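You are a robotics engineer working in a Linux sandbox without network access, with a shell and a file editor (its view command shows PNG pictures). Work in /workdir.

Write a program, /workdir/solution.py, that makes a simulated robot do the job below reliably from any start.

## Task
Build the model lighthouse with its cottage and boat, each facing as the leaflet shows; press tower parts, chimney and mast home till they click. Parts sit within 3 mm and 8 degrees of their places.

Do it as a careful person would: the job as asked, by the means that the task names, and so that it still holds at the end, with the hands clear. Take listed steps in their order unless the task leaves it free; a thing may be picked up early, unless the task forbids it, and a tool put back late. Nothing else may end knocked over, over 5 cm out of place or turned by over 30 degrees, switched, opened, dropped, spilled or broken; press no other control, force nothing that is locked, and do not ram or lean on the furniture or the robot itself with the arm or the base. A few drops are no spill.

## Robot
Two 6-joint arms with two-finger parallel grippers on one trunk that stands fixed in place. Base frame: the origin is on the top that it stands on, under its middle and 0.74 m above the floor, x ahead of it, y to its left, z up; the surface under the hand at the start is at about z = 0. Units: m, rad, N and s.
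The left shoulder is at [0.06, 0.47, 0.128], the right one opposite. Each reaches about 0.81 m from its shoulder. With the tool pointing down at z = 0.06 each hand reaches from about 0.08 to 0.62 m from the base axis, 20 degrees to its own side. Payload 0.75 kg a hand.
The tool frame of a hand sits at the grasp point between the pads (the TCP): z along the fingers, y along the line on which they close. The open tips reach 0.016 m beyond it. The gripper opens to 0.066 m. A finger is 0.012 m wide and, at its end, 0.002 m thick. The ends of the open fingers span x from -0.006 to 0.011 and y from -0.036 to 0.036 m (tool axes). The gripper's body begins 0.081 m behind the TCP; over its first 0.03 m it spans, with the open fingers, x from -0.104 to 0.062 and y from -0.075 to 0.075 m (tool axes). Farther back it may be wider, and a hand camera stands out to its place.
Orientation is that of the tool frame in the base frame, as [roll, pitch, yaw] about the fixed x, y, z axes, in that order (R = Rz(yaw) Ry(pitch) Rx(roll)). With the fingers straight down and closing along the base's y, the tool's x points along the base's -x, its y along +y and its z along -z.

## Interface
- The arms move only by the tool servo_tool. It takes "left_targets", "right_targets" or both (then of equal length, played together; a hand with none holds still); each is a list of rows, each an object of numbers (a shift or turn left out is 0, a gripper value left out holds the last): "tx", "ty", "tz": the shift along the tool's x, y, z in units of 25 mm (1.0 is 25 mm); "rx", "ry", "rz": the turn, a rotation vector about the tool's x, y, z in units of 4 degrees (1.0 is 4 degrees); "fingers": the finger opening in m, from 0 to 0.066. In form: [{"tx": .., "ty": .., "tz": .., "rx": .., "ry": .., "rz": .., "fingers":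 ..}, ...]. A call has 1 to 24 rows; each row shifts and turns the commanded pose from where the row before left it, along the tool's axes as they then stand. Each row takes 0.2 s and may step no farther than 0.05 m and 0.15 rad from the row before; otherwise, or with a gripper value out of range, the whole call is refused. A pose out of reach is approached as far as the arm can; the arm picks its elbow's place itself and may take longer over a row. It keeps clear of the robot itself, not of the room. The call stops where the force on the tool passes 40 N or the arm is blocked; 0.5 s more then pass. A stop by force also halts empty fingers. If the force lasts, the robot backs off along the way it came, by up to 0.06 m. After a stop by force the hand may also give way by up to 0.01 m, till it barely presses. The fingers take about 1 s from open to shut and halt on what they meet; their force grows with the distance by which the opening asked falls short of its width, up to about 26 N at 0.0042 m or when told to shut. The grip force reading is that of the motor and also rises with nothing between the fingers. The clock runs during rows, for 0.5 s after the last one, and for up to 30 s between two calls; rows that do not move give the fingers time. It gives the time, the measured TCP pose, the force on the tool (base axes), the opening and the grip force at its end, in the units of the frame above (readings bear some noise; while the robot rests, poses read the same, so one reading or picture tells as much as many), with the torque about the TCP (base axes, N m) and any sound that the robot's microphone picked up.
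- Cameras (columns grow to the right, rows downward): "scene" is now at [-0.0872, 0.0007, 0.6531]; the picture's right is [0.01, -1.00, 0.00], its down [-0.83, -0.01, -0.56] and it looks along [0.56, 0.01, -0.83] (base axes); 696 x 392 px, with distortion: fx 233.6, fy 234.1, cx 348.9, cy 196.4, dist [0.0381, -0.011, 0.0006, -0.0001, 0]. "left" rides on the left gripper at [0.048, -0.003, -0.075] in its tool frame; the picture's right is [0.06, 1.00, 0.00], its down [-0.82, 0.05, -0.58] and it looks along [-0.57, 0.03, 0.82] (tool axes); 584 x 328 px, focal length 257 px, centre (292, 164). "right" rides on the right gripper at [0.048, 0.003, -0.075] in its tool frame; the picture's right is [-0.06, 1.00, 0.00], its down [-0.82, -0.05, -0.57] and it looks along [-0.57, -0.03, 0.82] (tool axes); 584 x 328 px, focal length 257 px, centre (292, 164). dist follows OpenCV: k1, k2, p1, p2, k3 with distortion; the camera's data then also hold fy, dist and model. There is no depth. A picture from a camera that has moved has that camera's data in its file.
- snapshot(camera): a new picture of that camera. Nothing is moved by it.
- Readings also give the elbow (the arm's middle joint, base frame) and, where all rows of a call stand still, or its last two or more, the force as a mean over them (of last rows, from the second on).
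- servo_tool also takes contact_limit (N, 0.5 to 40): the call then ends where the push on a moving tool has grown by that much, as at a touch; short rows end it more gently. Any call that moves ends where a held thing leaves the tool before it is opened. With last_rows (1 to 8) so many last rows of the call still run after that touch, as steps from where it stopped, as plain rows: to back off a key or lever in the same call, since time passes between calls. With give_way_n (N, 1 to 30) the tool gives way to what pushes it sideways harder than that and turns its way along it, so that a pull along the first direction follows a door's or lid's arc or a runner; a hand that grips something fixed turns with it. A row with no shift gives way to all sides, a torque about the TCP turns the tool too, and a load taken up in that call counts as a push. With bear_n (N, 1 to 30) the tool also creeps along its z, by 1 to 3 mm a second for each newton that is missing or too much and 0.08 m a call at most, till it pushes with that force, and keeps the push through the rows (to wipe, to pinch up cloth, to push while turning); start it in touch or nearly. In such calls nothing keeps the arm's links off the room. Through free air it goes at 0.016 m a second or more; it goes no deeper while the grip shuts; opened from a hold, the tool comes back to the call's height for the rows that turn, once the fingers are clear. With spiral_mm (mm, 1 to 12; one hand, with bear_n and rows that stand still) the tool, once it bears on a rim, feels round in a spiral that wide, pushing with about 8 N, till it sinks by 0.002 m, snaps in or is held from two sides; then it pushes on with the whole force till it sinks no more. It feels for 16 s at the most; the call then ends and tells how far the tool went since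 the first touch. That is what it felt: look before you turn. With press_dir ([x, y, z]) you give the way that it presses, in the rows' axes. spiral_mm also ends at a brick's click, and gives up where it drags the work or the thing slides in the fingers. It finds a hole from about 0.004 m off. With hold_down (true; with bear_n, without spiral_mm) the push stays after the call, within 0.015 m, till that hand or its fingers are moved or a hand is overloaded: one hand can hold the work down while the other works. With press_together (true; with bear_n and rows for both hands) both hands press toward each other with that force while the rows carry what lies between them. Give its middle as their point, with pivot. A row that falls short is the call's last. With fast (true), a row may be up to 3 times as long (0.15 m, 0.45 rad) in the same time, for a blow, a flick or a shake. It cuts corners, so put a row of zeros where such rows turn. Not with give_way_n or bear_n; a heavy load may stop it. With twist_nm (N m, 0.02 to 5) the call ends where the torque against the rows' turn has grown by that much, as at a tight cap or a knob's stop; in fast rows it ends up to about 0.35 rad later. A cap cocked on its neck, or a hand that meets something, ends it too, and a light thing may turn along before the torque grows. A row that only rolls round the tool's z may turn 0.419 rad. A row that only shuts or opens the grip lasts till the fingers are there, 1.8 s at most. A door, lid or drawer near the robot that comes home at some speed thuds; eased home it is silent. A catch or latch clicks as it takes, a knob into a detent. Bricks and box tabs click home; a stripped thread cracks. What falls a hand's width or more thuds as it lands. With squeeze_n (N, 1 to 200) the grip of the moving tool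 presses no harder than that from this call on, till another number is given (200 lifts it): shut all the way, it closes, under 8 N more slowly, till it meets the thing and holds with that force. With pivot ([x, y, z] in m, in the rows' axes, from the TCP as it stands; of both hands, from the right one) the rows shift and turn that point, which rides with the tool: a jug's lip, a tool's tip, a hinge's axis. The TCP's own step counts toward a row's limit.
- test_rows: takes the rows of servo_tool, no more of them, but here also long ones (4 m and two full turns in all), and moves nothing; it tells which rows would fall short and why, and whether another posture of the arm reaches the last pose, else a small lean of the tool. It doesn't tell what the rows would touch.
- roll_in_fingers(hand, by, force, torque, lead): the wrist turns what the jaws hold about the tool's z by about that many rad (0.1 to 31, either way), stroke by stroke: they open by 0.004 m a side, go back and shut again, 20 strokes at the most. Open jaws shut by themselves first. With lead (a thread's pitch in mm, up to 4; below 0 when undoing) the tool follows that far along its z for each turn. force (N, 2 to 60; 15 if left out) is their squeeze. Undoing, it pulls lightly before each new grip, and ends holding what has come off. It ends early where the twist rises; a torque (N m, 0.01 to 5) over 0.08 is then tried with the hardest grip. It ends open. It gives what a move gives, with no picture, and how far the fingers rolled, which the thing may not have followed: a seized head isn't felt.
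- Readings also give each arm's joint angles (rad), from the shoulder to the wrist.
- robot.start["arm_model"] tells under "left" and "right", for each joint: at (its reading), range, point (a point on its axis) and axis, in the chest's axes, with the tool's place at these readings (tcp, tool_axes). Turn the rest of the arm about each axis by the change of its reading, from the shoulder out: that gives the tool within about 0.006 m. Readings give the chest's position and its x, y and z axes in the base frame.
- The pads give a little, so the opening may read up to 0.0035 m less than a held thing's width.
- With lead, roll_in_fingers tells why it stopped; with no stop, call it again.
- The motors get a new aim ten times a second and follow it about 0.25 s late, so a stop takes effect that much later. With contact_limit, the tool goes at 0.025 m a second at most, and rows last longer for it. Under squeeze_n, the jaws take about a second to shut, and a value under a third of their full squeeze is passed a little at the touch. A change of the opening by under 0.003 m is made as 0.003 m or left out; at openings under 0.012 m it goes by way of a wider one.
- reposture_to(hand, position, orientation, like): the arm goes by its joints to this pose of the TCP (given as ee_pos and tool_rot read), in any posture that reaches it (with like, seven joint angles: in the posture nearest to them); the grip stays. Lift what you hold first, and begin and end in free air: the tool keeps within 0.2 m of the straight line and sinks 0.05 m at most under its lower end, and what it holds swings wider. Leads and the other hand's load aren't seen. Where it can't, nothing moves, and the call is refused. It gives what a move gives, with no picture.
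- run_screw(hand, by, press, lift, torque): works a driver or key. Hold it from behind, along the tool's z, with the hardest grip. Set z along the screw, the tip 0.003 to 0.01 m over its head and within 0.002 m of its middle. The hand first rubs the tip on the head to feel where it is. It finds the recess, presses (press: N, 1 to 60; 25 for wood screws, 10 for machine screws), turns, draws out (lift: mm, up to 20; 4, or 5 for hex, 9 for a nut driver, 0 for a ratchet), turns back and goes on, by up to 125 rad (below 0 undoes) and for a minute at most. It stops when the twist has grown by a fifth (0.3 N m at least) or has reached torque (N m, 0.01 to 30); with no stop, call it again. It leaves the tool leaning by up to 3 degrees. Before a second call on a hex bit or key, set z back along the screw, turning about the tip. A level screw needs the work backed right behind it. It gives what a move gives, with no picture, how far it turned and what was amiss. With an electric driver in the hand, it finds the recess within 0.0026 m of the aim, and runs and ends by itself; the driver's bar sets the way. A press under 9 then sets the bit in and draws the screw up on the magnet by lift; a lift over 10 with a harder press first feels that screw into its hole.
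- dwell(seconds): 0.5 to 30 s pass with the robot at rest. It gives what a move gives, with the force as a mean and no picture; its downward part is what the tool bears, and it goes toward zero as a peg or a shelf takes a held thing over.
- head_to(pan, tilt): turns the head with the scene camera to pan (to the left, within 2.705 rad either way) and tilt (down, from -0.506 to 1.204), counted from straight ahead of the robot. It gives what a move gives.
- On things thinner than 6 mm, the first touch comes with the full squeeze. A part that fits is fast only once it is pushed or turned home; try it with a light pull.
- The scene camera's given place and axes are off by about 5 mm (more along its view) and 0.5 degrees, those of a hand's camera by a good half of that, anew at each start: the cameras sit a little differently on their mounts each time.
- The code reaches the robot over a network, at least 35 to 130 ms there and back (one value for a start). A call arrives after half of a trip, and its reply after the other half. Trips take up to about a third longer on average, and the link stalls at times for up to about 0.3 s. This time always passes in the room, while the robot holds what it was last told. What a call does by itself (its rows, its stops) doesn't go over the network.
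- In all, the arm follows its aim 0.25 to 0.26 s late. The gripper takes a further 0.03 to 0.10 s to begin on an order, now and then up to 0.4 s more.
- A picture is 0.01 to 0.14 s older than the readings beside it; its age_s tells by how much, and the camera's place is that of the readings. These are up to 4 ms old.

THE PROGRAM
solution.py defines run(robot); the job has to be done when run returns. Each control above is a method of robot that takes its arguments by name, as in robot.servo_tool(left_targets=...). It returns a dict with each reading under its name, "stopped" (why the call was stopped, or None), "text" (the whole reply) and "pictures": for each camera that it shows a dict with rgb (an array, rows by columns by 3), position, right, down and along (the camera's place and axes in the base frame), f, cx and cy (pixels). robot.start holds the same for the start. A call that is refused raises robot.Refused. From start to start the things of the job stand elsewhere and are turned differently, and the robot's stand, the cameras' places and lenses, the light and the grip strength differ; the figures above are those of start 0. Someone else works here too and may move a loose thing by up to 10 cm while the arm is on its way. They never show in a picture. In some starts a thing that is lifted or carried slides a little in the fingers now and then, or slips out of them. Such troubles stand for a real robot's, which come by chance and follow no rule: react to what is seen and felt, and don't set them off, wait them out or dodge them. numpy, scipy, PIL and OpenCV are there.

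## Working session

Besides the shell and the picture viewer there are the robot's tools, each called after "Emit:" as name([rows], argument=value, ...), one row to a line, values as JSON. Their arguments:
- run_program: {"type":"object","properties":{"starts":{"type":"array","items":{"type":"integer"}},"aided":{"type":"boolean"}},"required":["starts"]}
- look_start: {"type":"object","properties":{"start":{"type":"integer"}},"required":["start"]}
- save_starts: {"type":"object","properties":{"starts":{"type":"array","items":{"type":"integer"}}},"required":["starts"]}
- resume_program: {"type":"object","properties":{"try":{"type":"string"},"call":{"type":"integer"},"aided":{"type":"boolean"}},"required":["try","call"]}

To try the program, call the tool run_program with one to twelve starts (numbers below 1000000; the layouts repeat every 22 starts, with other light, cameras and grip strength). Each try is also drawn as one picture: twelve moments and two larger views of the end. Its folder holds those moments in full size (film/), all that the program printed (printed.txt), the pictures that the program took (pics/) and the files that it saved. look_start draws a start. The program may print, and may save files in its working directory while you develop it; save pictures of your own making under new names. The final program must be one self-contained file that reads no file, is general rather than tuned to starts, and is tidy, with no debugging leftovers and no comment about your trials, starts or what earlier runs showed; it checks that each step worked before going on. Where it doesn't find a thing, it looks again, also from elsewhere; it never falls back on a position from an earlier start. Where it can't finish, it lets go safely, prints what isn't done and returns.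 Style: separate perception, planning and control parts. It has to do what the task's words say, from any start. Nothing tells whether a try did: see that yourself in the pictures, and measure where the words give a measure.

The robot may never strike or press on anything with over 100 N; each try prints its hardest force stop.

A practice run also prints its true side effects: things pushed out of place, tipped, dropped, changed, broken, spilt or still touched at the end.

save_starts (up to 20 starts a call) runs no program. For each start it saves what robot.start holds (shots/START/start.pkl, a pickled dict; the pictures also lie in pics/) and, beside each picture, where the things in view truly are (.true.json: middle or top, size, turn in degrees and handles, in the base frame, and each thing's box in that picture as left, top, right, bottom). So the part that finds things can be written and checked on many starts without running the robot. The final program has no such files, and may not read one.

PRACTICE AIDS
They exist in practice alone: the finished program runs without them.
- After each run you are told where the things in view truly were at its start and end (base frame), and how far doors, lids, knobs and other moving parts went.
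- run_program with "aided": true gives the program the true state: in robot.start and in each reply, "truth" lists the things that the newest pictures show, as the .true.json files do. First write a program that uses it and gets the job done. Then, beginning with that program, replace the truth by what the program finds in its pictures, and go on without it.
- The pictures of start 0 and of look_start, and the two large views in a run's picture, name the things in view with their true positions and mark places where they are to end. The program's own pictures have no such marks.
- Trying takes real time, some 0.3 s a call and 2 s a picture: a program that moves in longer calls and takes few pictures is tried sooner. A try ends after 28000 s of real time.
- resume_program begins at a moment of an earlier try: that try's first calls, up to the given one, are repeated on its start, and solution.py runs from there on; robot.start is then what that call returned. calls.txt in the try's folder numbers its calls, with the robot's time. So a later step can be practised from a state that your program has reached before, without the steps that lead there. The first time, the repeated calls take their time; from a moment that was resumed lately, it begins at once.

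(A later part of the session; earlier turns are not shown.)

Emit:
run_program(starts=[138,139,142,143,144,148,149,151,147,136,141,134])

```text
start 138: the program ran to its end; ended at 1646 s after 1320 calls; force stops 0; side effects: none; picture: runs/046_start138/film.png
truly, at the start (base frame, m): model island middle [0.52, 0.04, 0.02], turned 90.0 degrees; model beacon middle [0.64, -0.251, 0.02], turned 85.0 degrees; model cottage middle [0.395, 0.312, 0.022], turned -83.0 degrees; cottage roof middle [0.49, 0.423, 0.023], turned -161.0 degrees; model fishing boat middle [0.562, 0.413, 0.018], turned -105.0 degrees; wheelhouse middle [0.566, 0.301, 0.014], turned -60.0 degrees; tower foot middle [0.452, -0.163, 0.028], turned 70.0 degrees; wide red tower ring middle [0.533, -0.325, 0.026], turned 85.0 degrees; wide white tower ring middle [0.641, -0.174, 0.026], turned 85.0 degrees; narrow red tower ring middle [0.535, -0.24, 0.026], turned 85.0 degrees; narrow white tower ring middle [0.633, -0.329, 0.026], turned 85.0 degrees; tower gallery middle [0.434, -0.317, 0.015], turned 85.0 degrees; lantern glass middle [0.44, -0.237, 0.023], turned 85.0 degrees; lantern dome middle [0.547, -0.161, 0.024], turned 85.0 degrees; model chimney middle [0.415, 0.095, 0.007], turned 141.0 degrees; model mast middle [0.625, 0.254, 0.036], turned 88.0 degrees
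truly, at the end (base frame, m): model island middle [0.519, 0.039, 0.02], turned 90.0 degrees; model cottage middle [0.485, 0.066, 0.047], turned 90.0 degrees; cottage roof middle [0.486, 0.066, 0.077], turned 90.0 degrees; model fishing boat middle [0.563, 0.104, 0.03], turned 89.0 degrees; wheelhouse middle [0.562, 0.085, 0.044], turned -91.0 degrees; tower foot middle [0.501, -0.026, 0.054], turned 89.0 degrees; wide red tower ring middle [0.501, -0.026, 0.09], turned 86.0 degrees; wide white tower ring middle [0.501, -0.026, 0.124], turned 106.0 degrees; narrow red tower ring middle [0.501, -0.026, 0.158], turned 76.0 degrees; narrow white tower ring middle [0.501, -0.026, 0.192], turned 98.0 degrees; tower gallery middle [0.501, -0.026, 0.215], turned 19.0 degrees; lantern glass middle [0.501, -0.026, 0.238], turned 8.0 degrees; lantern dome middle [0.501, -0.026, 0.27], turned 38.0 degrees; model chimney middle [0.486, 0.083, 0.095], turned 160.0 degrees; model mast middle [0.563, 0.117, 0.066], turned 72.0 degrees; blue t-shirt middle [0.301, -0.505, 0.039], its own corners (two of the hem, then the upper outer ends) [[0.297, -0.428, 0.007], [0.328, -0.511, 0.002], [0.201, -0.525, 0.001], [0.373, -0.449, 0.003]], the middle of its top edge [0.226, -0.566, 0.007], 15% lying open
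The model is built.
calls 1320 real 2418

start 139: the program ran to its end; ended at 1679 s after 1311 calls; force stops 0; side effects: none; picture: runs/046_start139/film.png
truly, at the start (base frame, m): model island middle [0.489, -0.002, 0.02], turned 96.0 degrees; model beacon middle [0.65, -0.295, 0.02], turned 86.0 degrees; model cottage middle [0.554, 0.199, 0.022], turned -164.0 degrees; cottage roof middle [0.598, 0.268, 0.023], turned -14.0 degrees; model fishing boat middle [0.57, 0.374, 0.018], turned 175.0 degrees; wheelhouse middle [0.474, 0.283, 0.014], turned 7.0 degrees; tower foot middle [0.46, -0.211, 0.028], turned 71.0 degrees; wide red tower ring middle [0.545, -0.372, 0.026], turned 86.0 degrees; wide white tower ring middle [0.65, -0.218, 0.026], turned 86.0 degrees; narrow red tower ring middle [0.545, -0.287, 0.026], turned 86.0 degrees; narrow white tower ring middle [0.645, -0.373, 0.026], turned 86.0 degrees; tower gallery middle [0.445, -0.366, 0.015], turned 86.0 degrees; lantern glass middle [0.45, -0.286, 0.023], turned 86.0 degrees; lantern dome middle [0.555, -0.207, 0.024], turned 86.0 degrees; model chimney middle [0.405, 0.166, 0.01], turned 106.0 degrees; model mast middle [0.619, 0.217, 0.036], turned 90.0 degrees
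truly, at the end (base frame, m): model island middle [0.489, -0.001, 0.02], turned 96.0 degrees; model cottage middle [0.452, 0.021, 0.047], turned 96.0 degrees; cottage roof middle [0.452, 0.021, 0.077], turned 96.0 degrees; model fishing boat middle [0.525, 0.067, 0.03], turned 96.0 degrees; wheelhouse middle [0.526, 0.048, 0.044], turned 6.0 degrees; tower foot middle [0.478, -0.069, 0.054], turned 97.0 degrees; wide red tower ring middle [0.478, -0.069, 0.09], turned 96.0 degrees; wide white tower ring middle [0.478, -0.069, 0.124], turned 85.0 degrees; narrow red tower ring middle [0.478, -0.069, 0.158], turned 115.0 degrees; narrow white tower ring middle [0.478, -0.069, 0.192], turned 122.0 degrees; tower gallery middle [0.478, -0.069, 0.216], turned 60.0 degrees; lantern glass middle [0.478, -0.069, 0.238], turned 67.0 degrees; lantern dome middle [0.478, -0.069, 0.27], turned 62.0 degrees; model chimney middle [0.45, 0.038, 0.095], turned 179.0 degrees; model mast middle [0.523, 0.08, 0.066], turned 86.0 degrees; blue t-shirt middle [0.301, -0.555, 0.039], its own corners (two of the hem, then the upper outer ends) [[0.297, -0.478, 0.007], [0.328, -0.561, 0.002], [0.201, -0.575, 0.001], [0.373, -0.499, 0.003]], the middle of its top edge [0.226, -0.616, 0.007], 15% lying open
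Trying again: stopped in row 8 (right hand): the held thing left the tool; the commanded pose is now the measured one
The model is built.
calls 1311 real 2510

start 142: the program ran to its end; ended at 1833 s after 1393 calls; force stops 0; side effects: none; picture: runs/046_start142/film.png
truly, at the start (base frame, m): model island middle [0.518, -0.026, 0.02], turned 92.0 degrees; model beacon middle [0.658, -0.306, 0.02], turned 88.0 degrees; model cottage middle [0.402, 0.019, 0.018], turned -99.0 degrees; cottage roof middle [0.569, 0.359, 0.023], turned -63.0 degrees; model fishing boat middle [0.612, 0.284, 0.018], turned 5.0 degrees; wheelhouse middle [0.544, 0.261, 0.014], turned 135.0 degrees; tower foot middle [0.466, -0.227, 0.028], turned 73.0 degrees; wide red tower ring middle [0.555, -0.386, 0.026], turned 88.0 degrees; wide white tower ring middle [0.656, -0.229, 0.026], turned 88.0 degrees; narrow red tower ring middle [0.553, -0.3, 0.026], turned 88.0 degrees; narrow white tower ring middle [0.655, -0.384, 0.026], turned 88.0 degrees; tower gallery middle [0.455, -0.382, 0.015], turned 88.0 degrees; lantern glass middle [0.458, -0.302, 0.023], turned 88.0 degrees; lantern dome middle [0.561, -0.221, 0.024], turned 88.0 degrees; model chimney middle [0.666, 0.058, 0.007], turned 156.0 degrees; model mast middle [0.616, 0.214, 0.036], turned 84.0 degrees
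truly, at the end (base frame, m): model island middle [0.518, -0.026, 0.02], turned 92.0 degrees; model cottage middle [0.482, 0.0, 0.047], turned 92.0 degrees; cottage roof middle [0.482, 0.0, 0.077], turned 91.0 degrees; model fishing boat middle [0.558, 0.04, 0.03], turned 92.0 degrees; wheelhouse middle [0.559, 0.022, 0.044], turned 2.0 degrees; tower foot middle [0.502, -0.092, 0.054], turned 92.0 degrees; wide red tower ring middle [0.502, -0.092, 0.09], turned 120.0 degrees; wide white tower ring middle [0.502, -0.092, 0.124], turned 110.0 degrees; narrow red tower ring middle [0.502, -0.092, 0.158], turned 89.0 degrees; narrow white tower ring middle [0.502, -0.092, 0.192], turned 151.0 degrees; tower gallery middle [0.502, -0.092, 0.215], turned -179.0 degrees; lantern glass middle [0.502, -0.092, 0.238], turned 147.0 degrees; lantern dome middle [0.502, -0.092, 0.27], turned 139.0 degrees; model chimney middle [0.482, 0.017, 0.095], turned 101.0 degrees; model mast middle [0.558, 0.053, 0.066], turned 75.0 degrees; blue t-shirt middle [0.301, -0.555, 0.039], its own corners (two of the hem, then the upper outer ends) [[0.297, -0.478, 0.007], [0.328, -0.561, 0.002], [0.201, -0.575, 0.001], [0.373, -0.499, 0.003]], the middle of its top edge [0.226, -0.616, 0.007], 15% lying open
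Trying again: the narrow white ring isn't where it was
The model is built.
calls 1393 real 2821

start 143: the program ran to its end; ended at 2420 s after 1844 calls; force stops 0; side effects: none; picture: runs/046_start143/film.png
truly, at the start (base frame, m): model island middle [0.52, -0.017, 0.02], turned 87.0 degrees; model beacon middle [0.616, -0.304, 0.02], turned 86.0 degrees; model cottage middle [0.45, 0.183, 0.022], turned -86.0 degrees; cottage roof middle [0.461, 0.304, 0.023], turned -107.0 degrees; model fishing boat middle [0.651, 0.381, 0.018], turned 143.0 degrees; wheelhouse middle [0.666, 0.254, 0.014], turned -46.0 degrees; tower foot middle [0.426, -0.22, 0.028], turned 71.0 degrees; wide red tower ring middle [0.511, -0.381, 0.026], turned 86.0 degrees; wide white tower ring middle [0.616, -0.227, 0.026], turned 86.0 degrees; narrow red tower ring middle [0.511, -0.296, 0.026], turned 86.0 degrees; narrow white tower ring middle [0.611, -0.382, 0.026], turned 86.0 degrees; tower gallery middle [0.411, -0.374, 0.015], turned 86.0 degrees; lantern glass middle [0.416, -0.295, 0.023], turned 86.0 degrees; lantern dome middle [0.521, -0.216, 0.024], turned 86.0 degrees; model chimney middle [0.408, 0.109, 0.007], turned 80.0 degrees; model mast middle [0.64, 0.21, 0.036], turned 90.0 degrees
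truly, at the end (base frame, m): model island middle [0.519, -0.018, 0.02], turned 87.0 degrees; model cottage middle [0.486, 0.01, 0.047], turned 87.0 degrees; cottage roof middle [0.486, 0.011, 0.077], turned 87.0 degrees; model fishing boat middle [0.565, 0.044, 0.03], turned 88.0 degrees; wheelhouse middle [0.564, 0.026, 0.044], turned -92.0 degrees; tower foot middle [0.498, -0.083, 0.054], turned 88.0 degrees; wide red tower ring middle [0.498, -0.083, 0.09], turned 145.0 degrees; wide white tower ring middle [0.498, -0.083, 0.124], turned 118.0 degrees; narrow red tower ring middle [0.498, -0.083, 0.158], turned 145.0 degrees; narrow white tower ring middle [0.498, -0.083, 0.192], turned 113.0 degrees; tower gallery middle [0.498, -0.083, 0.216], turned 173.0 degrees; lantern glass middle [0.498, -0.083, 0.238], turned 51.0 degrees; lantern dome middle [0.498, -0.083, 0.27], turned 56.0 degrees; model chimney middle [0.487, 0.028, 0.095], turned 168.0 degrees; model mast middle [0.565, 0.057, 0.066], turned 77.0 degrees; blue t-shirt middle [0.301, -0.555, 0.039], its own corners (two of the hem, then the upper outer ends) [[0.297, -0.478, 0.007], [0.328, -0.561, 0.002], [0.201, -0.575, 0.001], [0.373, -0.499, 0.003]], the middle of its top edge [0.226, -0.616, 0.007], 15% lying open
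Not done: 1 of the joints gave no click.
calls 1844 real 3457

start 144: the program ran to its end; ended at 1729 s after 1236 calls; force stops 0; side effects: none; picture: runs/046_start144/film.png
truly, at the start (base frame, m): model island middle [0.52, -0.01, 0.02], turned 90.0 degrees; model beacon middle [0.608, -0.278, 0.02], turned 91.0 degrees; model cottage middle [0.391, 0.053, 0.018], turned 119.0 degrees; cottage roof middle [0.485, 0.338, 0.023], turned 0.0 degrees; model fishing boat middle [0.634, 0.29, 0.018], turned -91.0 degrees; wheelhouse middle [0.421, 0.331, 0.014], turned 77.0 degrees; tower foot middle [0.412, -0.208, 0.028], turned 76.0 degrees; wide red tower ring middle [0.509, -0.362, 0.026], turned 91.0 degrees; wide white tower ring middle [0.602, -0.201, 0.026], turned 91.0 degrees; narrow red tower ring middle [0.503, -0.277, 0.026], turned 91.0 degrees; narrow white tower ring middle [0.609, -0.356, 0.026], turned 91.0 degrees; tower gallery middle [0.409, -0.363, 0.015], turned 91.0 degrees; lantern glass middle [0.408, -0.283, 0.023], turned 91.0 degrees; lantern dome middle [0.507, -0.197, 0.024], turned 91.0 degrees; model chimney middle [0.517, 0.22, 0.011], turned 81.0 degrees; model mast middle [0.64, 0.21, 0.036], turned 90.0 degrees
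truly, at the end (base frame, m): model island middle [0.52, -0.01, 0.02], turned 90.0 degrees; model cottage middle [0.486, 0.016, 0.047], turned 89.0 degrees; cottage roof middle [0.486, 0.016, 0.077], turned 89.0 degrees; model fishing boat middle [0.562, 0.054, 0.03], turned 90.0 degrees; wheelhouse middle [0.562, 0.036, 0.044], turned -90.0 degrees; tower foot middle [0.502, -0.076, 0.054], turned 90.0 degrees; wide red tower ring middle [0.502, -0.076, 0.09], turned 141.0 degrees; wide white tower ring middle [0.502, -0.076, 0.124], turned 112.0 degrees; narrow red tower ring middle [0.502, -0.076, 0.158], turned 173.0 degrees; narrow white tower ring middle [0.502, -0.076, 0.192], turned 145.0 degrees; tower gallery middle [0.502, -0.076, 0.215], turned 170.0 degrees; lantern glass middle [0.502, -0.076, 0.238], turned 161.0 degrees; lantern dome middle [0.502, -0.076, 0.27], turned 140.0 degrees; model chimney middle [0.486, 0.033, 0.095], turned -178.0 degrees; model mast middle [0.562, 0.067, 0.066], turned 71.0 degrees; blue t-shirt middle [0.301, -0.555, 0.039], its own corners (two of the hem, then the upper outer ends) [[0.297, -0.478, 0.007], [0.328, -0.561, 0.002], [0.201, -0.575, 0.001], [0.373, -0.499, 0.003]], the middle of its top edge [0.226, -0.616, 0.007], 15% lying open
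Trying again: the fingers no longer hold the narrow red ring properly
Trying again: the narrow white ring isn't where it was
The model is built.
calls 1236 real 2775

start 148: the program ran to its end; ended at 2016 s after 1592 calls; force stops 0; side effects: none; picture: runs/046_start148/film.png
truly, at the start (base frame, m): model island middle [0.495, -0.056, 0.02], turned 96.0 degrees; model beacon middle [0.63, -0.332, 0.02], turned 90.0 degrees; model cottage middle [0.699, 0.042, 0.018], turned 138.0 degrees; cottage roof middle [0.496, 0.327, 0.023], turned 45.0 degrees; model fishing boat middle [0.575, 0.308, 0.018], turned -72.0 degrees; wheelhouse middle [0.476, 0.181, 0.014], turned 96.0 degrees; tower foot middle [0.435, -0.26, 0.028], turned 75.0 degrees; wide red tower ring middle [0.53, -0.415, 0.026], turned 90.0 degrees; wide white tower ring middle [0.625, -0.255, 0.026], turned 90.0 degrees; narrow red tower ring middle [0.525, -0.33, 0.026], turned 90.0 degrees; narrow white tower ring middle [0.63, -0.41, 0.026], turned 90.0 degrees; tower gallery middle [0.43, -0.415, 0.015], turned 90.0 degrees; lantern glass middle [0.43, -0.335, 0.023], turned 90.0 degrees; lantern dome middle [0.53, -0.25, 0.024], turned 90.0 degrees; model chimney middle [0.46, 0.14, 0.011], turned 97.0 degrees; model mast middle [0.64, 0.16, 0.036], turned 90.0 degrees
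truly, at the end (base frame, m): model island middle [0.495, -0.056, 0.02], turned 96.0 degrees; model cottage middle [0.459, -0.034, 0.047], turned 97.0 degrees; cottage roof middle [0.459, -0.034, 0.077], turned 97.0 degrees; model fishing boat middle [0.531, 0.012, 0.03], turned 96.0 degrees; wheelhouse middle [0.533, -0.007, 0.044], turned 96.0 degrees; tower foot middle [0.485, -0.124, 0.054], turned 97.0 degrees; wide red tower ring middle [0.485, -0.124, 0.09], turned 138.0 degrees; wide white tower ring middle [0.485, -0.124, 0.124], turned 107.0 degrees; narrow red tower ring middle [0.485, -0.124, 0.158], turned 114.0 degrees; narrow white tower ring middle [0.485, -0.124, 0.192], turned 123.0 degrees; tower gallery middle [0.485, -0.124, 0.215], turned 167.0 degrees; lantern glass middle [0.485, -0.124, 0.238], turned 126.0 degrees; lantern dome middle [0.485, -0.124, 0.27], turned 137.0 degrees; model chimney middle [0.457, -0.017, 0.095], turned 127.0 degrees; model mast middle [0.53, 0.025, 0.066], turned 63.0 degrees; blue t-shirt middle [0.301, -0.605, 0.039], its own corners (two of the hem, then the upper outer ends) [[0.297, -0.528, 0.007], [0.328, -0.611, 0.002], [0.201, -0.625, 0.001], [0.373, -0.549, 0.003]], the middle of its top edge [0.226, -0.666, 0.007], 15% lying open
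Trying again: the glass doesn't go onto its peg
The model is built.
calls 1592 real 3100

start 149: the program ran to its end; ended at 2523 s after 1740 calls; force stops 0; side effects: none; picture: runs/046_start149/film.png
truly, at the start (base frame, m): model island middle [0.44, -0.046, 0.02], turned -93.0 degrees; model beacon middle [0.636, -0.383, 0.02], turned 91.0 degrees; model cottage middle [0.586, 0.141, 0.022], turned 66.0 degrees; cottage roof middle [0.428, 0.242, 0.023], turned -14.0 degrees; model fishing boat middle [0.521, 0.246, 0.018], turned -80.0 degrees; wheelhouse middle [0.554, 0.313, 0.014], turned 141.0 degrees; tower foot middle [0.44, -0.313, 0.028], turned 76.0 degrees; wide red tower ring middle [0.537, -0.467, 0.026], turned 91.0 degrees; wide white tower ring middle [0.63, -0.306, 0.026], turned 91.0 degrees; narrow red tower ring middle [0.531, -0.382, 0.026], turned 91.0 degrees; narrow white tower ring middle [0.637, -0.461, 0.026], turned 91.0 degrees; tower gallery middle [0.437, -0.468, 0.015], turned 91.0 degrees; lantern glass middle [0.436, -0.388, 0.023], turned 91.0 degrees; lantern dome middle [0.535, -0.302, 0.024], turned 91.0 degrees; model chimney middle [0.669, 0.037, 0.007], turned -3.0 degrees; model mast middle [0.64, 0.16, 0.036], turned 90.0 degrees
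truly, at the end (base frame, m): model island middle [0.437, -0.045, 0.02], turned -93.0 degrees; model cottage middle [0.47, -0.073, 0.047], turned -93.0 degrees; cottage roof middle [0.471, -0.072, 0.077], turned -93.0 degrees; model fishing boat middle [0.391, -0.106, 0.03], turned -93.0 degrees; wheelhouse middle [0.392, -0.087, 0.044], turned 177.0 degrees; tower foot middle [0.459, 0.02, 0.054], turned -95.0 degrees; wide red tower ring middle [0.459, 0.02, 0.09], turned -170.0 degrees; wide white tower ring middle [0.459, 0.02, 0.124], turned 137.0 degrees; narrow red tower ring middle [0.459, 0.02, 0.158], turned 167.0 degrees; narrow white tower ring middle [0.459, 0.02, 0.192], turned 171.0 degrees; tower gallery middle [0.459, 0.02, 0.216], turned -161.0 degrees; lantern glass middle [0.459, 0.02, 0.238], turned 24.0 degrees; lantern dome middle [0.459, 0.02, 0.27], turned -147.0 degrees; model chimney middle [0.47, -0.089, 0.095], turned 137.0 degrees; model mast middle [0.391, -0.119, 0.066], turned 43.0 degrees; blue t-shirt middle [0.301, -0.605, 0.039], its own corners (two of the hem, then the upper outer ends) [[0.297, -0.528, 0.007], [0.328, -0.611, 0.002], [0.201, -0.625, 0.001], [0.373, -0.549, 0.003]], the middle of its top edge [0.226, -0.666, 0.007], 15% lying open
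The model is built.
calls 1740 real 3594

start 151: the program ran to its end; ended at 1702 s after 1359 calls; force stops 0; side effects: none; picture: runs/046_start151/film.png
truly, at the start (base frame, m): model island middle [0.521, -0.018, 0.02], turned 82.0 degrees; model beacon middle [0.629, -0.297, 0.02], turned 93.0 degrees; model cottage middle [0.445, 0.21, 0.022], turned 100.0 degrees; cottage roof middle [0.524, 0.265, 0.023], turned 0.0 degrees; model fishing boat middle [0.596, 0.369, 0.018], turned -30.0 degrees; wheelhouse middle [0.67, 0.264, 0.014], turned -148.0 degrees; tower foot middle [0.43, -0.237, 0.028], turned 78.0 degrees; wide red tower ring middle [0.534, -0.386, 0.026], turned 93.0 degrees; wide white tower ring middle [0.62, -0.221, 0.026], turned 93.0 degrees; narrow red tower ring middle [0.524, -0.302, 0.026], turned 93.0 degrees; narrow white tower ring middle [0.634, -0.375, 0.026], turned 93.0 degrees; tower gallery middle [0.434, -0.392, 0.015], turned 93.0 degrees; lantern glass middle [0.43, -0.312, 0.023], turned 93.0 degrees; lantern dome middle [0.525, -0.221, 0.024], turned 93.0 degrees; model chimney middle [0.705, 0.1, 0.007], turned 149.0 degrees; model mast middle [0.64, 0.21, 0.036], turned 90.0 degrees
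truly, at the end (base frame, m): model island middle [0.521, -0.018, 0.02], turned 82.0 degrees; model cottage middle [0.491, 0.013, 0.047], turned 82.0 degrees; cottage roof middle [0.491, 0.014, 0.077], turned 81.0 degrees; model fishing boat middle [0.573, 0.04, 0.03], turned 82.0 degrees; wheelhouse middle [0.57, 0.021, 0.044], turned 172.0 degrees; tower foot middle [0.494, -0.08, 0.054], turned 82.0 degrees; wide red tower ring middle [0.494, -0.08, 0.09], turned 115.0 degrees; wide white tower ring middle [0.494, -0.08, 0.124], turned 108.0 degrees; narrow red tower ring middle [0.494, -0.08, 0.158], turned 137.0 degrees; narrow white tower ring middle [0.494, -0.08, 0.192], turned 115.0 degrees; tower gallery middle [0.494, -0.08, 0.216], turned 167.0 degrees; lantern glass middle [0.494, -0.08, 0.238], turned 140.0 degrees; lantern dome middle [0.494, -0.08, 0.27], turned 145.0 degrees; model chimney middle [0.494, 0.03, 0.095], turned 95.0 degrees; model mast middle [0.575, 0.052, 0.066], turned 80.0 degrees; blue t-shirt middle [0.301, -0.555, 0.039], its own corners (two of the hem, then the upper outer ends) [[0.297, -0.478, 0.007], [0.328, -0.561, 0.002], [0.201, -0.575, 0.001], [0.373, -0.499, 0.003]], the middle of its top edge [0.226, -0.616, 0.007], 15% lying open
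The model is built.
calls 1359 real 2516

start 147: the program ran to its end; ended at 2302 s after 1677 calls; force stops 0; side effects: none; picture: runs/046_start147/film.png
truly, at the start (base frame, m): model island middle [0.57, -0.06, 0.02], turned 90.0 degrees; model beacon middle [0.685, -0.344, 0.02], turned 87.0 degrees; model cottage middle [0.462, 0.169, 0.022], turned -70.0 degrees; cottage roof middle [0.471, 0.312, 0.023], turned -34.0 degrees; model fishing boat middle [0.574, 0.209, 0.018], turned -177.0 degrees; wheelhouse middle [0.492, 0.232, 0.014], turned -112.0 degrees; tower foot middle [0.495, -0.261, 0.028], turned 72.0 degrees; wide red tower ring middle [0.581, -0.421, 0.026], turned 87.0 degrees; wide white tower ring middle [0.685, -0.267, 0.026], turned 87.0 degrees; narrow red tower ring middle [0.581, -0.336, 0.026], turned 87.0 degrees; narrow white tower ring middle [0.681, -0.422, 0.026], turned 87.0 degrees; tower gallery middle [0.481, -0.416, 0.015], turned 87.0 degrees; lantern glass middle [0.486, -0.336, 0.023], turned 87.0 degrees; lantern dome middle [0.59, -0.257, 0.024], turned 87.0 degrees; model chimney middle [0.562, 0.079, 0.007], turned -42.0 degrees; model mast middle [0.69, 0.16, 0.036], turned 90.0 degrees
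truly, at the end (base frame, m): model island middle [0.569, -0.061, 0.02], turned 90.0 degrees; model cottage middle [0.535, -0.035, 0.047], turned 90.0 degrees; cottage roof middle [0.535, -0.035, 0.077], turned 90.0 degrees; model fishing boat middle [0.612, 0.004, 0.03], turned 91.0 degrees; wheelhouse middle [0.612, -0.015, 0.044], turned -89.0 degrees; tower foot middle [0.551, -0.127, 0.054], turned 90.0 degrees; wide red tower ring middle [0.551, -0.127, 0.09], turned 116.0 degrees; wide white tower ring middle [0.551, -0.126, 0.124], turned 97.0 degrees; narrow red tower ring middle [0.551, -0.126, 0.158], turned 113.0 degrees; narrow white tower ring middle [0.551, -0.126, 0.192], turned 115.0 degrees; tower gallery middle [0.551, -0.126, 0.215], turned 176.0 degrees; lantern glass middle [0.551, -0.126, 0.238], turned -167.0 degrees; lantern dome middle [0.551, -0.126, 0.27], turned 128.0 degrees; model chimney middle [0.535, -0.018, 0.095], turned 152.0 degrees; model mast middle [0.612, 0.017, 0.066], turned 63.0 degrees; blue t-shirt middle [0.351, -0.605, 0.039], its own corners (two of the hem, then the upper outer ends) [[0.347, -0.528, 0.007], [0.378, -0.611, 0.002], [0.251, -0.625, 0.001], [0.423, -0.549, 0.003]], the middle of its top edge [0.276, -0.666, 0.007], 15% lying open
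Trying again: something is in the way of the right hand
The model is built.
calls 1677 real 3586

start 136: the program ran to its end; ended at 2292 s after 1516 calls; force stops 0; side effects: none; picture: runs/046_start136/film.png
truly, at the start (base frame, m): model island middle [0.446, -0.045, 0.02], turned -93.0 degrees; model beacon middle [0.642, -0.357, 0.02], turned 88.0 degrees; model cottage middle [0.459, 0.157, 0.022], turned 10.0 degrees; cottage roof middle [0.667, 0.23, 0.023], turned -68.0 degrees; model fishing boat middle [0.57, 0.307, 0.018], turned 130.0 degrees; wheelhouse middle [0.465, 0.257, 0.014], turned -128.0 degrees; tower foot middle [0.45, -0.278, 0.028], turned 73.0 degrees; wide red tower ring middle [0.539, -0.436, 0.026], turned 88.0 degrees; wide white tower ring middle [0.64, -0.28, 0.026], turned 88.0 degrees; narrow red tower ring middle [0.537, -0.351, 0.026], turned 88.0 degrees; narrow white tower ring middle [0.639, -0.435, 0.026], turned 88.0 degrees; tower gallery middle [0.439, -0.432, 0.015], turned 88.0 degrees; lantern glass middle [0.442, -0.352, 0.023], turned 88.0 degrees; lantern dome middle [0.545, -0.271, 0.024], turned 88.0 degrees; model chimney middle [0.708, 0.067, 0.007], turned -155.0 degrees; model mast middle [0.64, 0.16, 0.036], turned 90.0 degrees
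truly, at the end (base frame, m): model island middle [0.446, -0.045, 0.02], turned -93.0 degrees; model cottage middle [0.479, -0.073, 0.047], turned -93.0 degrees; cottage roof middle [0.479, -0.072, 0.077], turned -93.0 degrees; model fishing boat middle [0.4, -0.108, 0.03], turned -93.0 degrees; wheelhouse middle [0.401, -0.089, 0.044], turned -93.0 degrees; tower foot middle [0.467, 0.02, 0.054], turned -92.0 degrees; wide red tower ring middle [0.467, 0.02, 0.09], turned 101.0 degrees; wide white tower ring middle [0.467, 0.02, 0.124], turned 105.0 degrees; narrow red tower ring middle [0.467, 0.02, 0.158], turned 77.0 degrees; narrow white tower ring middle [0.467, 0.02, 0.192], turned 100.0 degrees; tower gallery middle [0.467, 0.02, 0.215], turned 30.0 degrees; lantern glass middle [0.467, 0.02, 0.238], turned 21.0 degrees; lantern dome middle [0.467, 0.02, 0.27], turned 27.0 degrees; model chimney middle [0.478, -0.089, 0.095], turned 179.0 degrees; model mast middle [0.4, -0.121, 0.066], turned 17.0 degrees; blue t-shirt middle [0.301, -0.605, 0.039], its own corners (two of the hem, then the upper outer ends) [[0.297, -0.528, 0.007], [0.328, -0.611, 0.002], [0.201, -0.625, 0.001], [0.373, -0.549, 0.003]], the middle of its top edge [0.226, -0.666, 0.007], 15% lying open
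The model is built.
calls 1516 real 3377

start 141: the program ran to its end; ended at 2305 s after 1586 calls; force stops 0; side effects: none; picture: runs/046_start141/film.png
truly, at the start (base frame, m): model island middle [0.516, -0.018, 0.02], turned 14.0 degrees; model beacon middle [0.631, -0.293, 0.02], turned 95.0 degrees; model cottage middle [0.449, 0.21, 0.022], turned 99.0 degrees; cottage roof middle [0.432, 0.348, 0.023], turned -93.0 degrees; model fishing boat middle [0.531, 0.311, 0.018], turned 0.0 degrees; wheelhouse middle [0.632, 0.236, 0.014], turned 97.0 degrees; tower foot middle [0.431, -0.237, 0.028], turned 80.0 degrees; wide red tower ring middle [0.539, -0.384, 0.026], turned 95.0 degrees; wide white tower ring middle [0.62, -0.217, 0.026], turned 95.0 degrees; narrow red tower ring middle [0.527, -0.3, 0.026], turned 95.0 degrees; narrow white tower ring middle [0.638, -0.371, 0.026], turned 95.0 degrees; tower gallery middle [0.439, -0.392, 0.015], turned 95.0 degrees; lantern glass middle [0.432, -0.312, 0.023], turned 95.0 degrees; lantern dome middle [0.525, -0.219, 0.024], turned 95.0 degrees; model chimney middle [0.601, 0.11, 0.007], turned -58.0 degrees; model mast middle [0.644, 0.206, 0.036], turned 89.0 degrees
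truly, at the end (base frame, m): model island middle [0.515, -0.018, 0.02], turned 14.0 degrees; model cottage middle [0.532, 0.021, 0.047], turned 15.0 degrees; cottage roof middle [0.531, 0.021, 0.077], turned 15.0 degrees; model fishing boat middle [0.588, -0.044, 0.03], turned 14.0 degrees; wheelhouse middle [0.569, -0.049, 0.044], turned -75.0 degrees; tower foot middle [0.447, -0.017, 0.054], turned 16.0 degrees; wide red tower ring middle [0.447, -0.017, 0.09], turned 146.0 degrees; wide white tower ring middle [0.447, -0.017, 0.124], turned 124.0 degrees; narrow red tower ring middle [0.447, -0.017, 0.158], turned 152.0 degrees; narrow white tower ring middle [0.447, -0.017, 0.192], turned 153.0 degrees; tower gallery middle [0.447, -0.017, 0.216], turned -176.0 degrees; lantern glass middle [0.447, -0.017, 0.238], turned -146.0 degrees; lantern dome middle [0.447, -0.017, 0.27], turned 152.0 degrees; model chimney middle [0.548, 0.026, 0.095], turned 89.0 degrees; model mast middle [0.6, -0.041, 0.066], turned -37.0 degrees; blue t-shirt middle [0.301, -0.555, 0.039], its own corners (two of the hem, then the upper outer ends) [[0.297, -0.478, 0.007], [0.328, -0.561, 0.002], [0.201, -0.575, 0.001], [0.373, -0.499, 0.003]], the middle of its top edge [0.226, -0.616, 0.007], 15% lying open
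The model is built.
calls 1586 real 3660

start 134: the program ran to its end; ended at 1478 s after 1206 calls; force stops 0; side effects: none; picture: runs/046_start134/film.png
truly, at the start (base frame, m): model island middle [0.509, -0.05, 0.02], turned 85.0 degrees; model beacon middle [0.625, -0.354, 0.02], turned 88.0 degrees; model cottage middle [0.507, 0.146, 0.022], turned 139.0 degrees; cottage roof middle [0.424, 0.234, 0.023], turned -95.0 degrees; model fishing boat middle [0.593, 0.303, 0.018], turned -155.0 degrees; wheelhouse middle [0.471, 0.326, 0.014], turned -14.0 degrees; tower foot middle [0.434, -0.274, 0.028], turned 73.0 degrees; wide red tower ring middle [0.522, -0.433, 0.026], turned 88.0 degrees; wide white tower ring middle [0.624, -0.277, 0.026], turned 88.0 degrees; narrow red tower ring middle [0.521, -0.348, 0.026], turned 88.0 degrees; narrow white tower ring middle [0.622, -0.432, 0.026], turned 88.0 degrees; tower gallery middle [0.422, -0.429, 0.015], turned 88.0 degrees; lantern glass middle [0.425, -0.349, 0.023], turned 88.0 degrees; lantern dome middle [0.529, -0.268, 0.024], turned 88.0 degrees; model chimney middle [0.588, 0.12, 0.011], turned -142.0 degrees; model mast middle [0.64, 0.16, 0.036], turned 90.0 degrees
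truly, at the end (base frame, m): model island middle [0.508, -0.05, 0.02], turned 85.0 degrees; model cottage middle [0.477, -0.021, 0.047], turned 85.0 degrees; cottage roof middle [0.477, -0.021, 0.077], turned 85.0 degrees; model fishing boat middle [0.557, 0.011, 0.03], turned 85.0 degrees; wheelhouse middle [0.555, -0.008, 0.044], turned -95.0 degrees; tower foot middle [0.485, -0.114, 0.054], turned 87.0 degrees; wide red tower ring middle [0.485, -0.114, 0.09], turned 133.0 degrees; wide white tower ring middle [0.485, -0.114, 0.124], turned 115.0 degrees; narrow red tower ring middle [0.485, -0.114, 0.158], turned 92.0 degrees; narrow white tower ring middle [0.485, -0.114, 0.193], turned 122.0 degrees; tower gallery middle [0.485, -0.114, 0.216], turned -177.0 degrees; lantern glass middle [0.485, -0.114, 0.238], turned 61.0 degrees; lantern dome middle [0.485, -0.114, 0.27], turned 65.0 degrees; model chimney middle [0.479, -0.004, 0.095], turned 176.0 degrees; model mast middle [0.558, 0.023, 0.066], turned 65.0 degrees; blue t-shirt middle [0.301, -0.605, 0.039], its own corners (two of the hem, then the upper outer ends) [[0.297, -0.528, 0.007], [0.328, -0.611, 0.002], [0.201, -0.625, 0.001], [0.373, -0.549, 0.003]], the middle of its top edge [0.226, -0.666, 0.007], 15% lying open
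The model is built.
calls 1206 real 2199
```

```bash
cd /workdir; cp -r src dev/src_046; python3 dev/sm.py 046_start143 | cut -c1-200; grep -c snap runs/046_start143/log.txt
```

```text
# 046_start143
  2 survey_table  
  38 examine foot   0.68 m1222 True
  41 foot R15 > 15 x1 p21 
  98 inspect foot   True [-0.8 -0.6 1.5 | 0.2 -0.5 -0.1]
  105 press again foot  
  105 foot R20 top x1 p21  snap
  141 wrr R20 > 20 x1 p12  snap
  194 wwr R20 > 20 x1 p18  holde@205:.14! holde@210:.20! snap
  247 nrr R25 > 25 x1 p0  holde@254:.30 holde@258:.34
  294 inspect nrr   True [-0.3 -0.2 1.3 | 0.5 -0.5 0.0]
  301 press again nrr  
  301 nrr R30 top x1 p9  snap
  332 nwr R25 > 25 x1 p0  holde@336:.29 holde@339:.25 holde@343:.29 holde@348:.26
  379 inspect nwr   True [-0.4 -0.4 1.4 | 0.2 -0.7 -0.1]
  386 press again nwr  
  386 nwr R35 top x1 p12  snap
  419 gallery R30 > 30 x1 p0 
  466 inspect gallery   True [-0.3 0.1 1.1 | -0.3 -0.0 -0.1]
  472 press again gallery  
  472 gallery R39 top x1 p9  snap
  503 beacon R35 > 34 x1 p0  holde@507:.29 holde@510:.25! holde@514:.25 holde@519:.27
  558 inspect beacon   True [-0.7 -0.3 0.8 | -1.7 -0.1 -0.0] [-0.7 -0.3 0.8 | -1.7 -0.1 -0.0]
  567 glass R35 > 35 x1 p0  pop,pop
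  623 inspect glass   beaco@627:.03! True [0.4 0.3 1.5 | 0.4 -0.4 -0.1]
  630 press again glass  
  630 glass R35 x0 p15  snap
  660 inspect glass   beaco@664:.04! True [-0.0 -0.4 0.2 | -0.3 -0.5 -0.0] [-0.0 -0.4 0.2 | -0.3 -0.5 -0.0] owed 2
  667 press again wrr  
  667 wrr R-65 x0 p9  snap [0.0 0.0 -0.0 | -0.0 -0.0 -0.0] owed 1
  696 press again wwr  
  696 wwr R-65 x0 p24  [0.0 -0.0 -0.0 | -0.0 0.0 -0.0] owed 1
  732 press again nrr  
  732 nrr R-65 x0 p30  pop [0.0 -0.0 -0.0 | -0.0 0.0 0.0] owed 2
  769 press again wrr  
  769 wrr R-65 x0 p12  snap [-0.0 0.0 -0.0 | 0.0 -0.0 -0.0] owed 1
  800 press again wwr  
  800 wwr R-64 x0 p30  [0.0 0.0 -0.0 | -0.0 -0.0 0.0] owed 1
  838 press again nrr  
  838 nrr R-65 x0 p27  pop [0.0 -0.0 -0.0 | -0.0 -0.0 0.0] owed 2
  876 press again wrr  
  876 wrr R-64 x0 p12  snap [-0.0 -0.0 -0.0 | 0.0 0.0 -0.0] owed 1
  905 press again wwr  
  905 wwr R-64 x0 p21  [0.0 0.0 -0.0 | 0.0 0.0 0.0] owed 1
  940 press again nrr  
  940 nrr R-65 x0 p30  pop [0.0 0.0 -0.0 | -0.0 -0.0 -0.0] owed 2
  975 press again wrr  
  975 wrr R-64 x0 p9  snap [0.0 -0.0 -0.0 | 0.0 -0.0 -0.0] owed 1
  1005 press again wwr  
  1005 wwr R-64 x0 p30  [0.0 0.0 -0.0 | -0.0 0.0 -0.0] owed 1
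  1040 press again nrr  
  1040 nrr L-65 x0 p27  [T1076 the left arm is held back] [0.0 0.0 -0.0 | 0.0 0.0 -0.0] owed 1
  1083 press again nwr  
  1083 nwr R-74 x0 p30  pop [0.0 0.0 -0.0 | 0.0 -0.0 0.0] owed 2
  1124 press again wrr  
  1124 wrr R-65 x0 p12  snap [0.0 0.0 -0.0 | 0.0 -0.0 -0.0] owed 1
  1155 press again wwr  
  1155 wwr R-64 x0 p30  [0.0 0.0 -0.0 | 0.0 -0.0 -0.0] owed 1
  1192 press again nrr  
  1192 nrr L-65 x0 p27  pop [T1226 the left arm is held back] [0.0 0.0 -0.0 | 0.0 -0.0 0.0] owed 2
  1233 press again wrr  
  1233 wrr R-65 x0 p9  snap [0.0 0.0 -0.0 | -0.0 0.0 -0.0] owed 1
  1267 press again wwr  
  1267 wwr R-64 x0 p30  [-0.0 0.0 -0.0 | -0.0 0.0 -0.0] owed 1
  1303 press again nrr  
  1303 nrr L-65 x0 p27  pop [0.0 0.0 -0.0 | -0.0 0.0 -0.0] owed 2
  1345 press again wrr  
  1345 wrr R-65 x0 p9  snap [0.0 0.0 -0.0 | -0.0 0.0 0.0] owed 1
  1377 dome R35 > 35 x1 p0 
  1424 inspect dome   True [0.3 -0.7 1.3 | -1.1 -0.2 -0.4]
  1431 press again dome  
  1431 dome R39 x0 p9  snap
  1461 examine cottage   0.77 m780 0.78 m3100 True
  1471 cottage L25 > 25 x1 p9 
  1526 inspect cottage   True [-0.6 0.4 -0.2 | -0.1 -0.3 0.0] [-0.6 0.4 -0.2 | -0.1 -0.3 0.0]
  1533 examine roof   0.73 m4900 True
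  1536 roof L30 > 30 x1 p9 
  1590 inspect roof   cotta@1594:.36 True [-0.4 0.3 0.2 | 0.0 0.7 -0.7] [-0.4 0.3 0.2 | 0.0 0.7 -0.7]
  1597 examine chimney   0.79 0.79 True
  1604 chimney L-30 > 60 x1 p9  snap
  1660 examine boat   0.75 m3846 True
  1664 boat L45 > 45 x1 p9 
  1713 inspect boat   True [0.6 0.6 -0.0 | -0.2 -0.8 -0.4] [0.6 0.6 -0.0 | -0.2 -0.8 -0.4]
  1720 wheelhouse L50 > 50 x1 p9  boat@1755:.35
  1769 inspect wheelhouse   True [-0.5 0.7 0.5 | -0.1 -0.1 -0.7] [-0.5 0.7 0.5 | -0.1 -0.1 -0.7]
  1779 mast L30 > 30 x1 p15  snap
  1835 review  
17
```

```bash
cd /workdir; python3 dev/sm.py 046_start -q | cut -c1-220
```

```text
# 046_start134
  775 roof L40 > 40 x3 p9 
  988 boat L38 > 38 x4 p9 
# 046_start136
# 046_start138
  51 foot R25 > 24 x7 p12  snap
  244 wwr R30 > 29 x3 p12  snap
  1274 review   NOSIT[-0.4 2.1 3.4 | -1.9 -0.3 0.2]
  1288 review   NOSIT[0.3 0.1 -1.7 | 1.0 5.9 0.4]
  1300 review   NOSIT[0.1 -0.2 -1.5 | -0.4 6.4 -1.7]
# 046_start139
  152 wwr R25   [T178 stopped in row 8 (right hand): the held thing left the tool; the comma]
  1285 review   NOSIT[-3.3 0.6 -0.8 | 0.4 1.8 0.5]
# 046_start141
  184 wwr R20 > 20 x3 p12  holde@188:.16! holde@191:.23! holde@195:.19! holde@200:.20! snap
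  1350 wheelhouse R35 > 34 x4 p9  boat@1391:.37 boat@1394:.39 boat@1430:.38
# 046_start142
  360 nwr R25   holde@364:.29 nwr@364:.00! [T364 the nwr isn't where it was]
# 046_start143
  1040 nrr L-65 x0 p27  [T1076 the left arm is held back] [0.0 0.0 -0.0 | 0.0 0.0 -0.0] owed 1
  1192 nrr L-65 x0 p27  pop [T1226 the left arm is held back] [0.0 0.0 -0.0 | 0.0 -0.0 0.0] owed 2
# 046_start144
  221 nrr R25   holde@225:.34 holde@228:.34 holde@232:.27 [T244 the fingers no longer hold the nrr properly]
  369 nwr R30   holde@373:.21! nwr@373:.00! [T373 the nwr isn't where it was]
# 046_start147
  909 roof R35 > 37 x0 p0  [T946 something is in the way of the right hand]
  1513 wheelhouse L45 > 45 x5 p0 
# 046_start148
  41 foot R15 > 15 x7 p21  snap
  601 glass R30 > 29 x12 p0  pop snap pop snap [T798 the glass doesn't go onto its peg]
# 046_start149
  618 glass R45 > 45 x6 p0  islan@628:.39 pop
# 046_start151
  106 wrr R20 > 20 x3 p12  holde@110:.01 holde@113:.13 holde@117:.13 holde@122:.22! snap
  551 glass R35 > 34 x5 p0  pop snap pop
```

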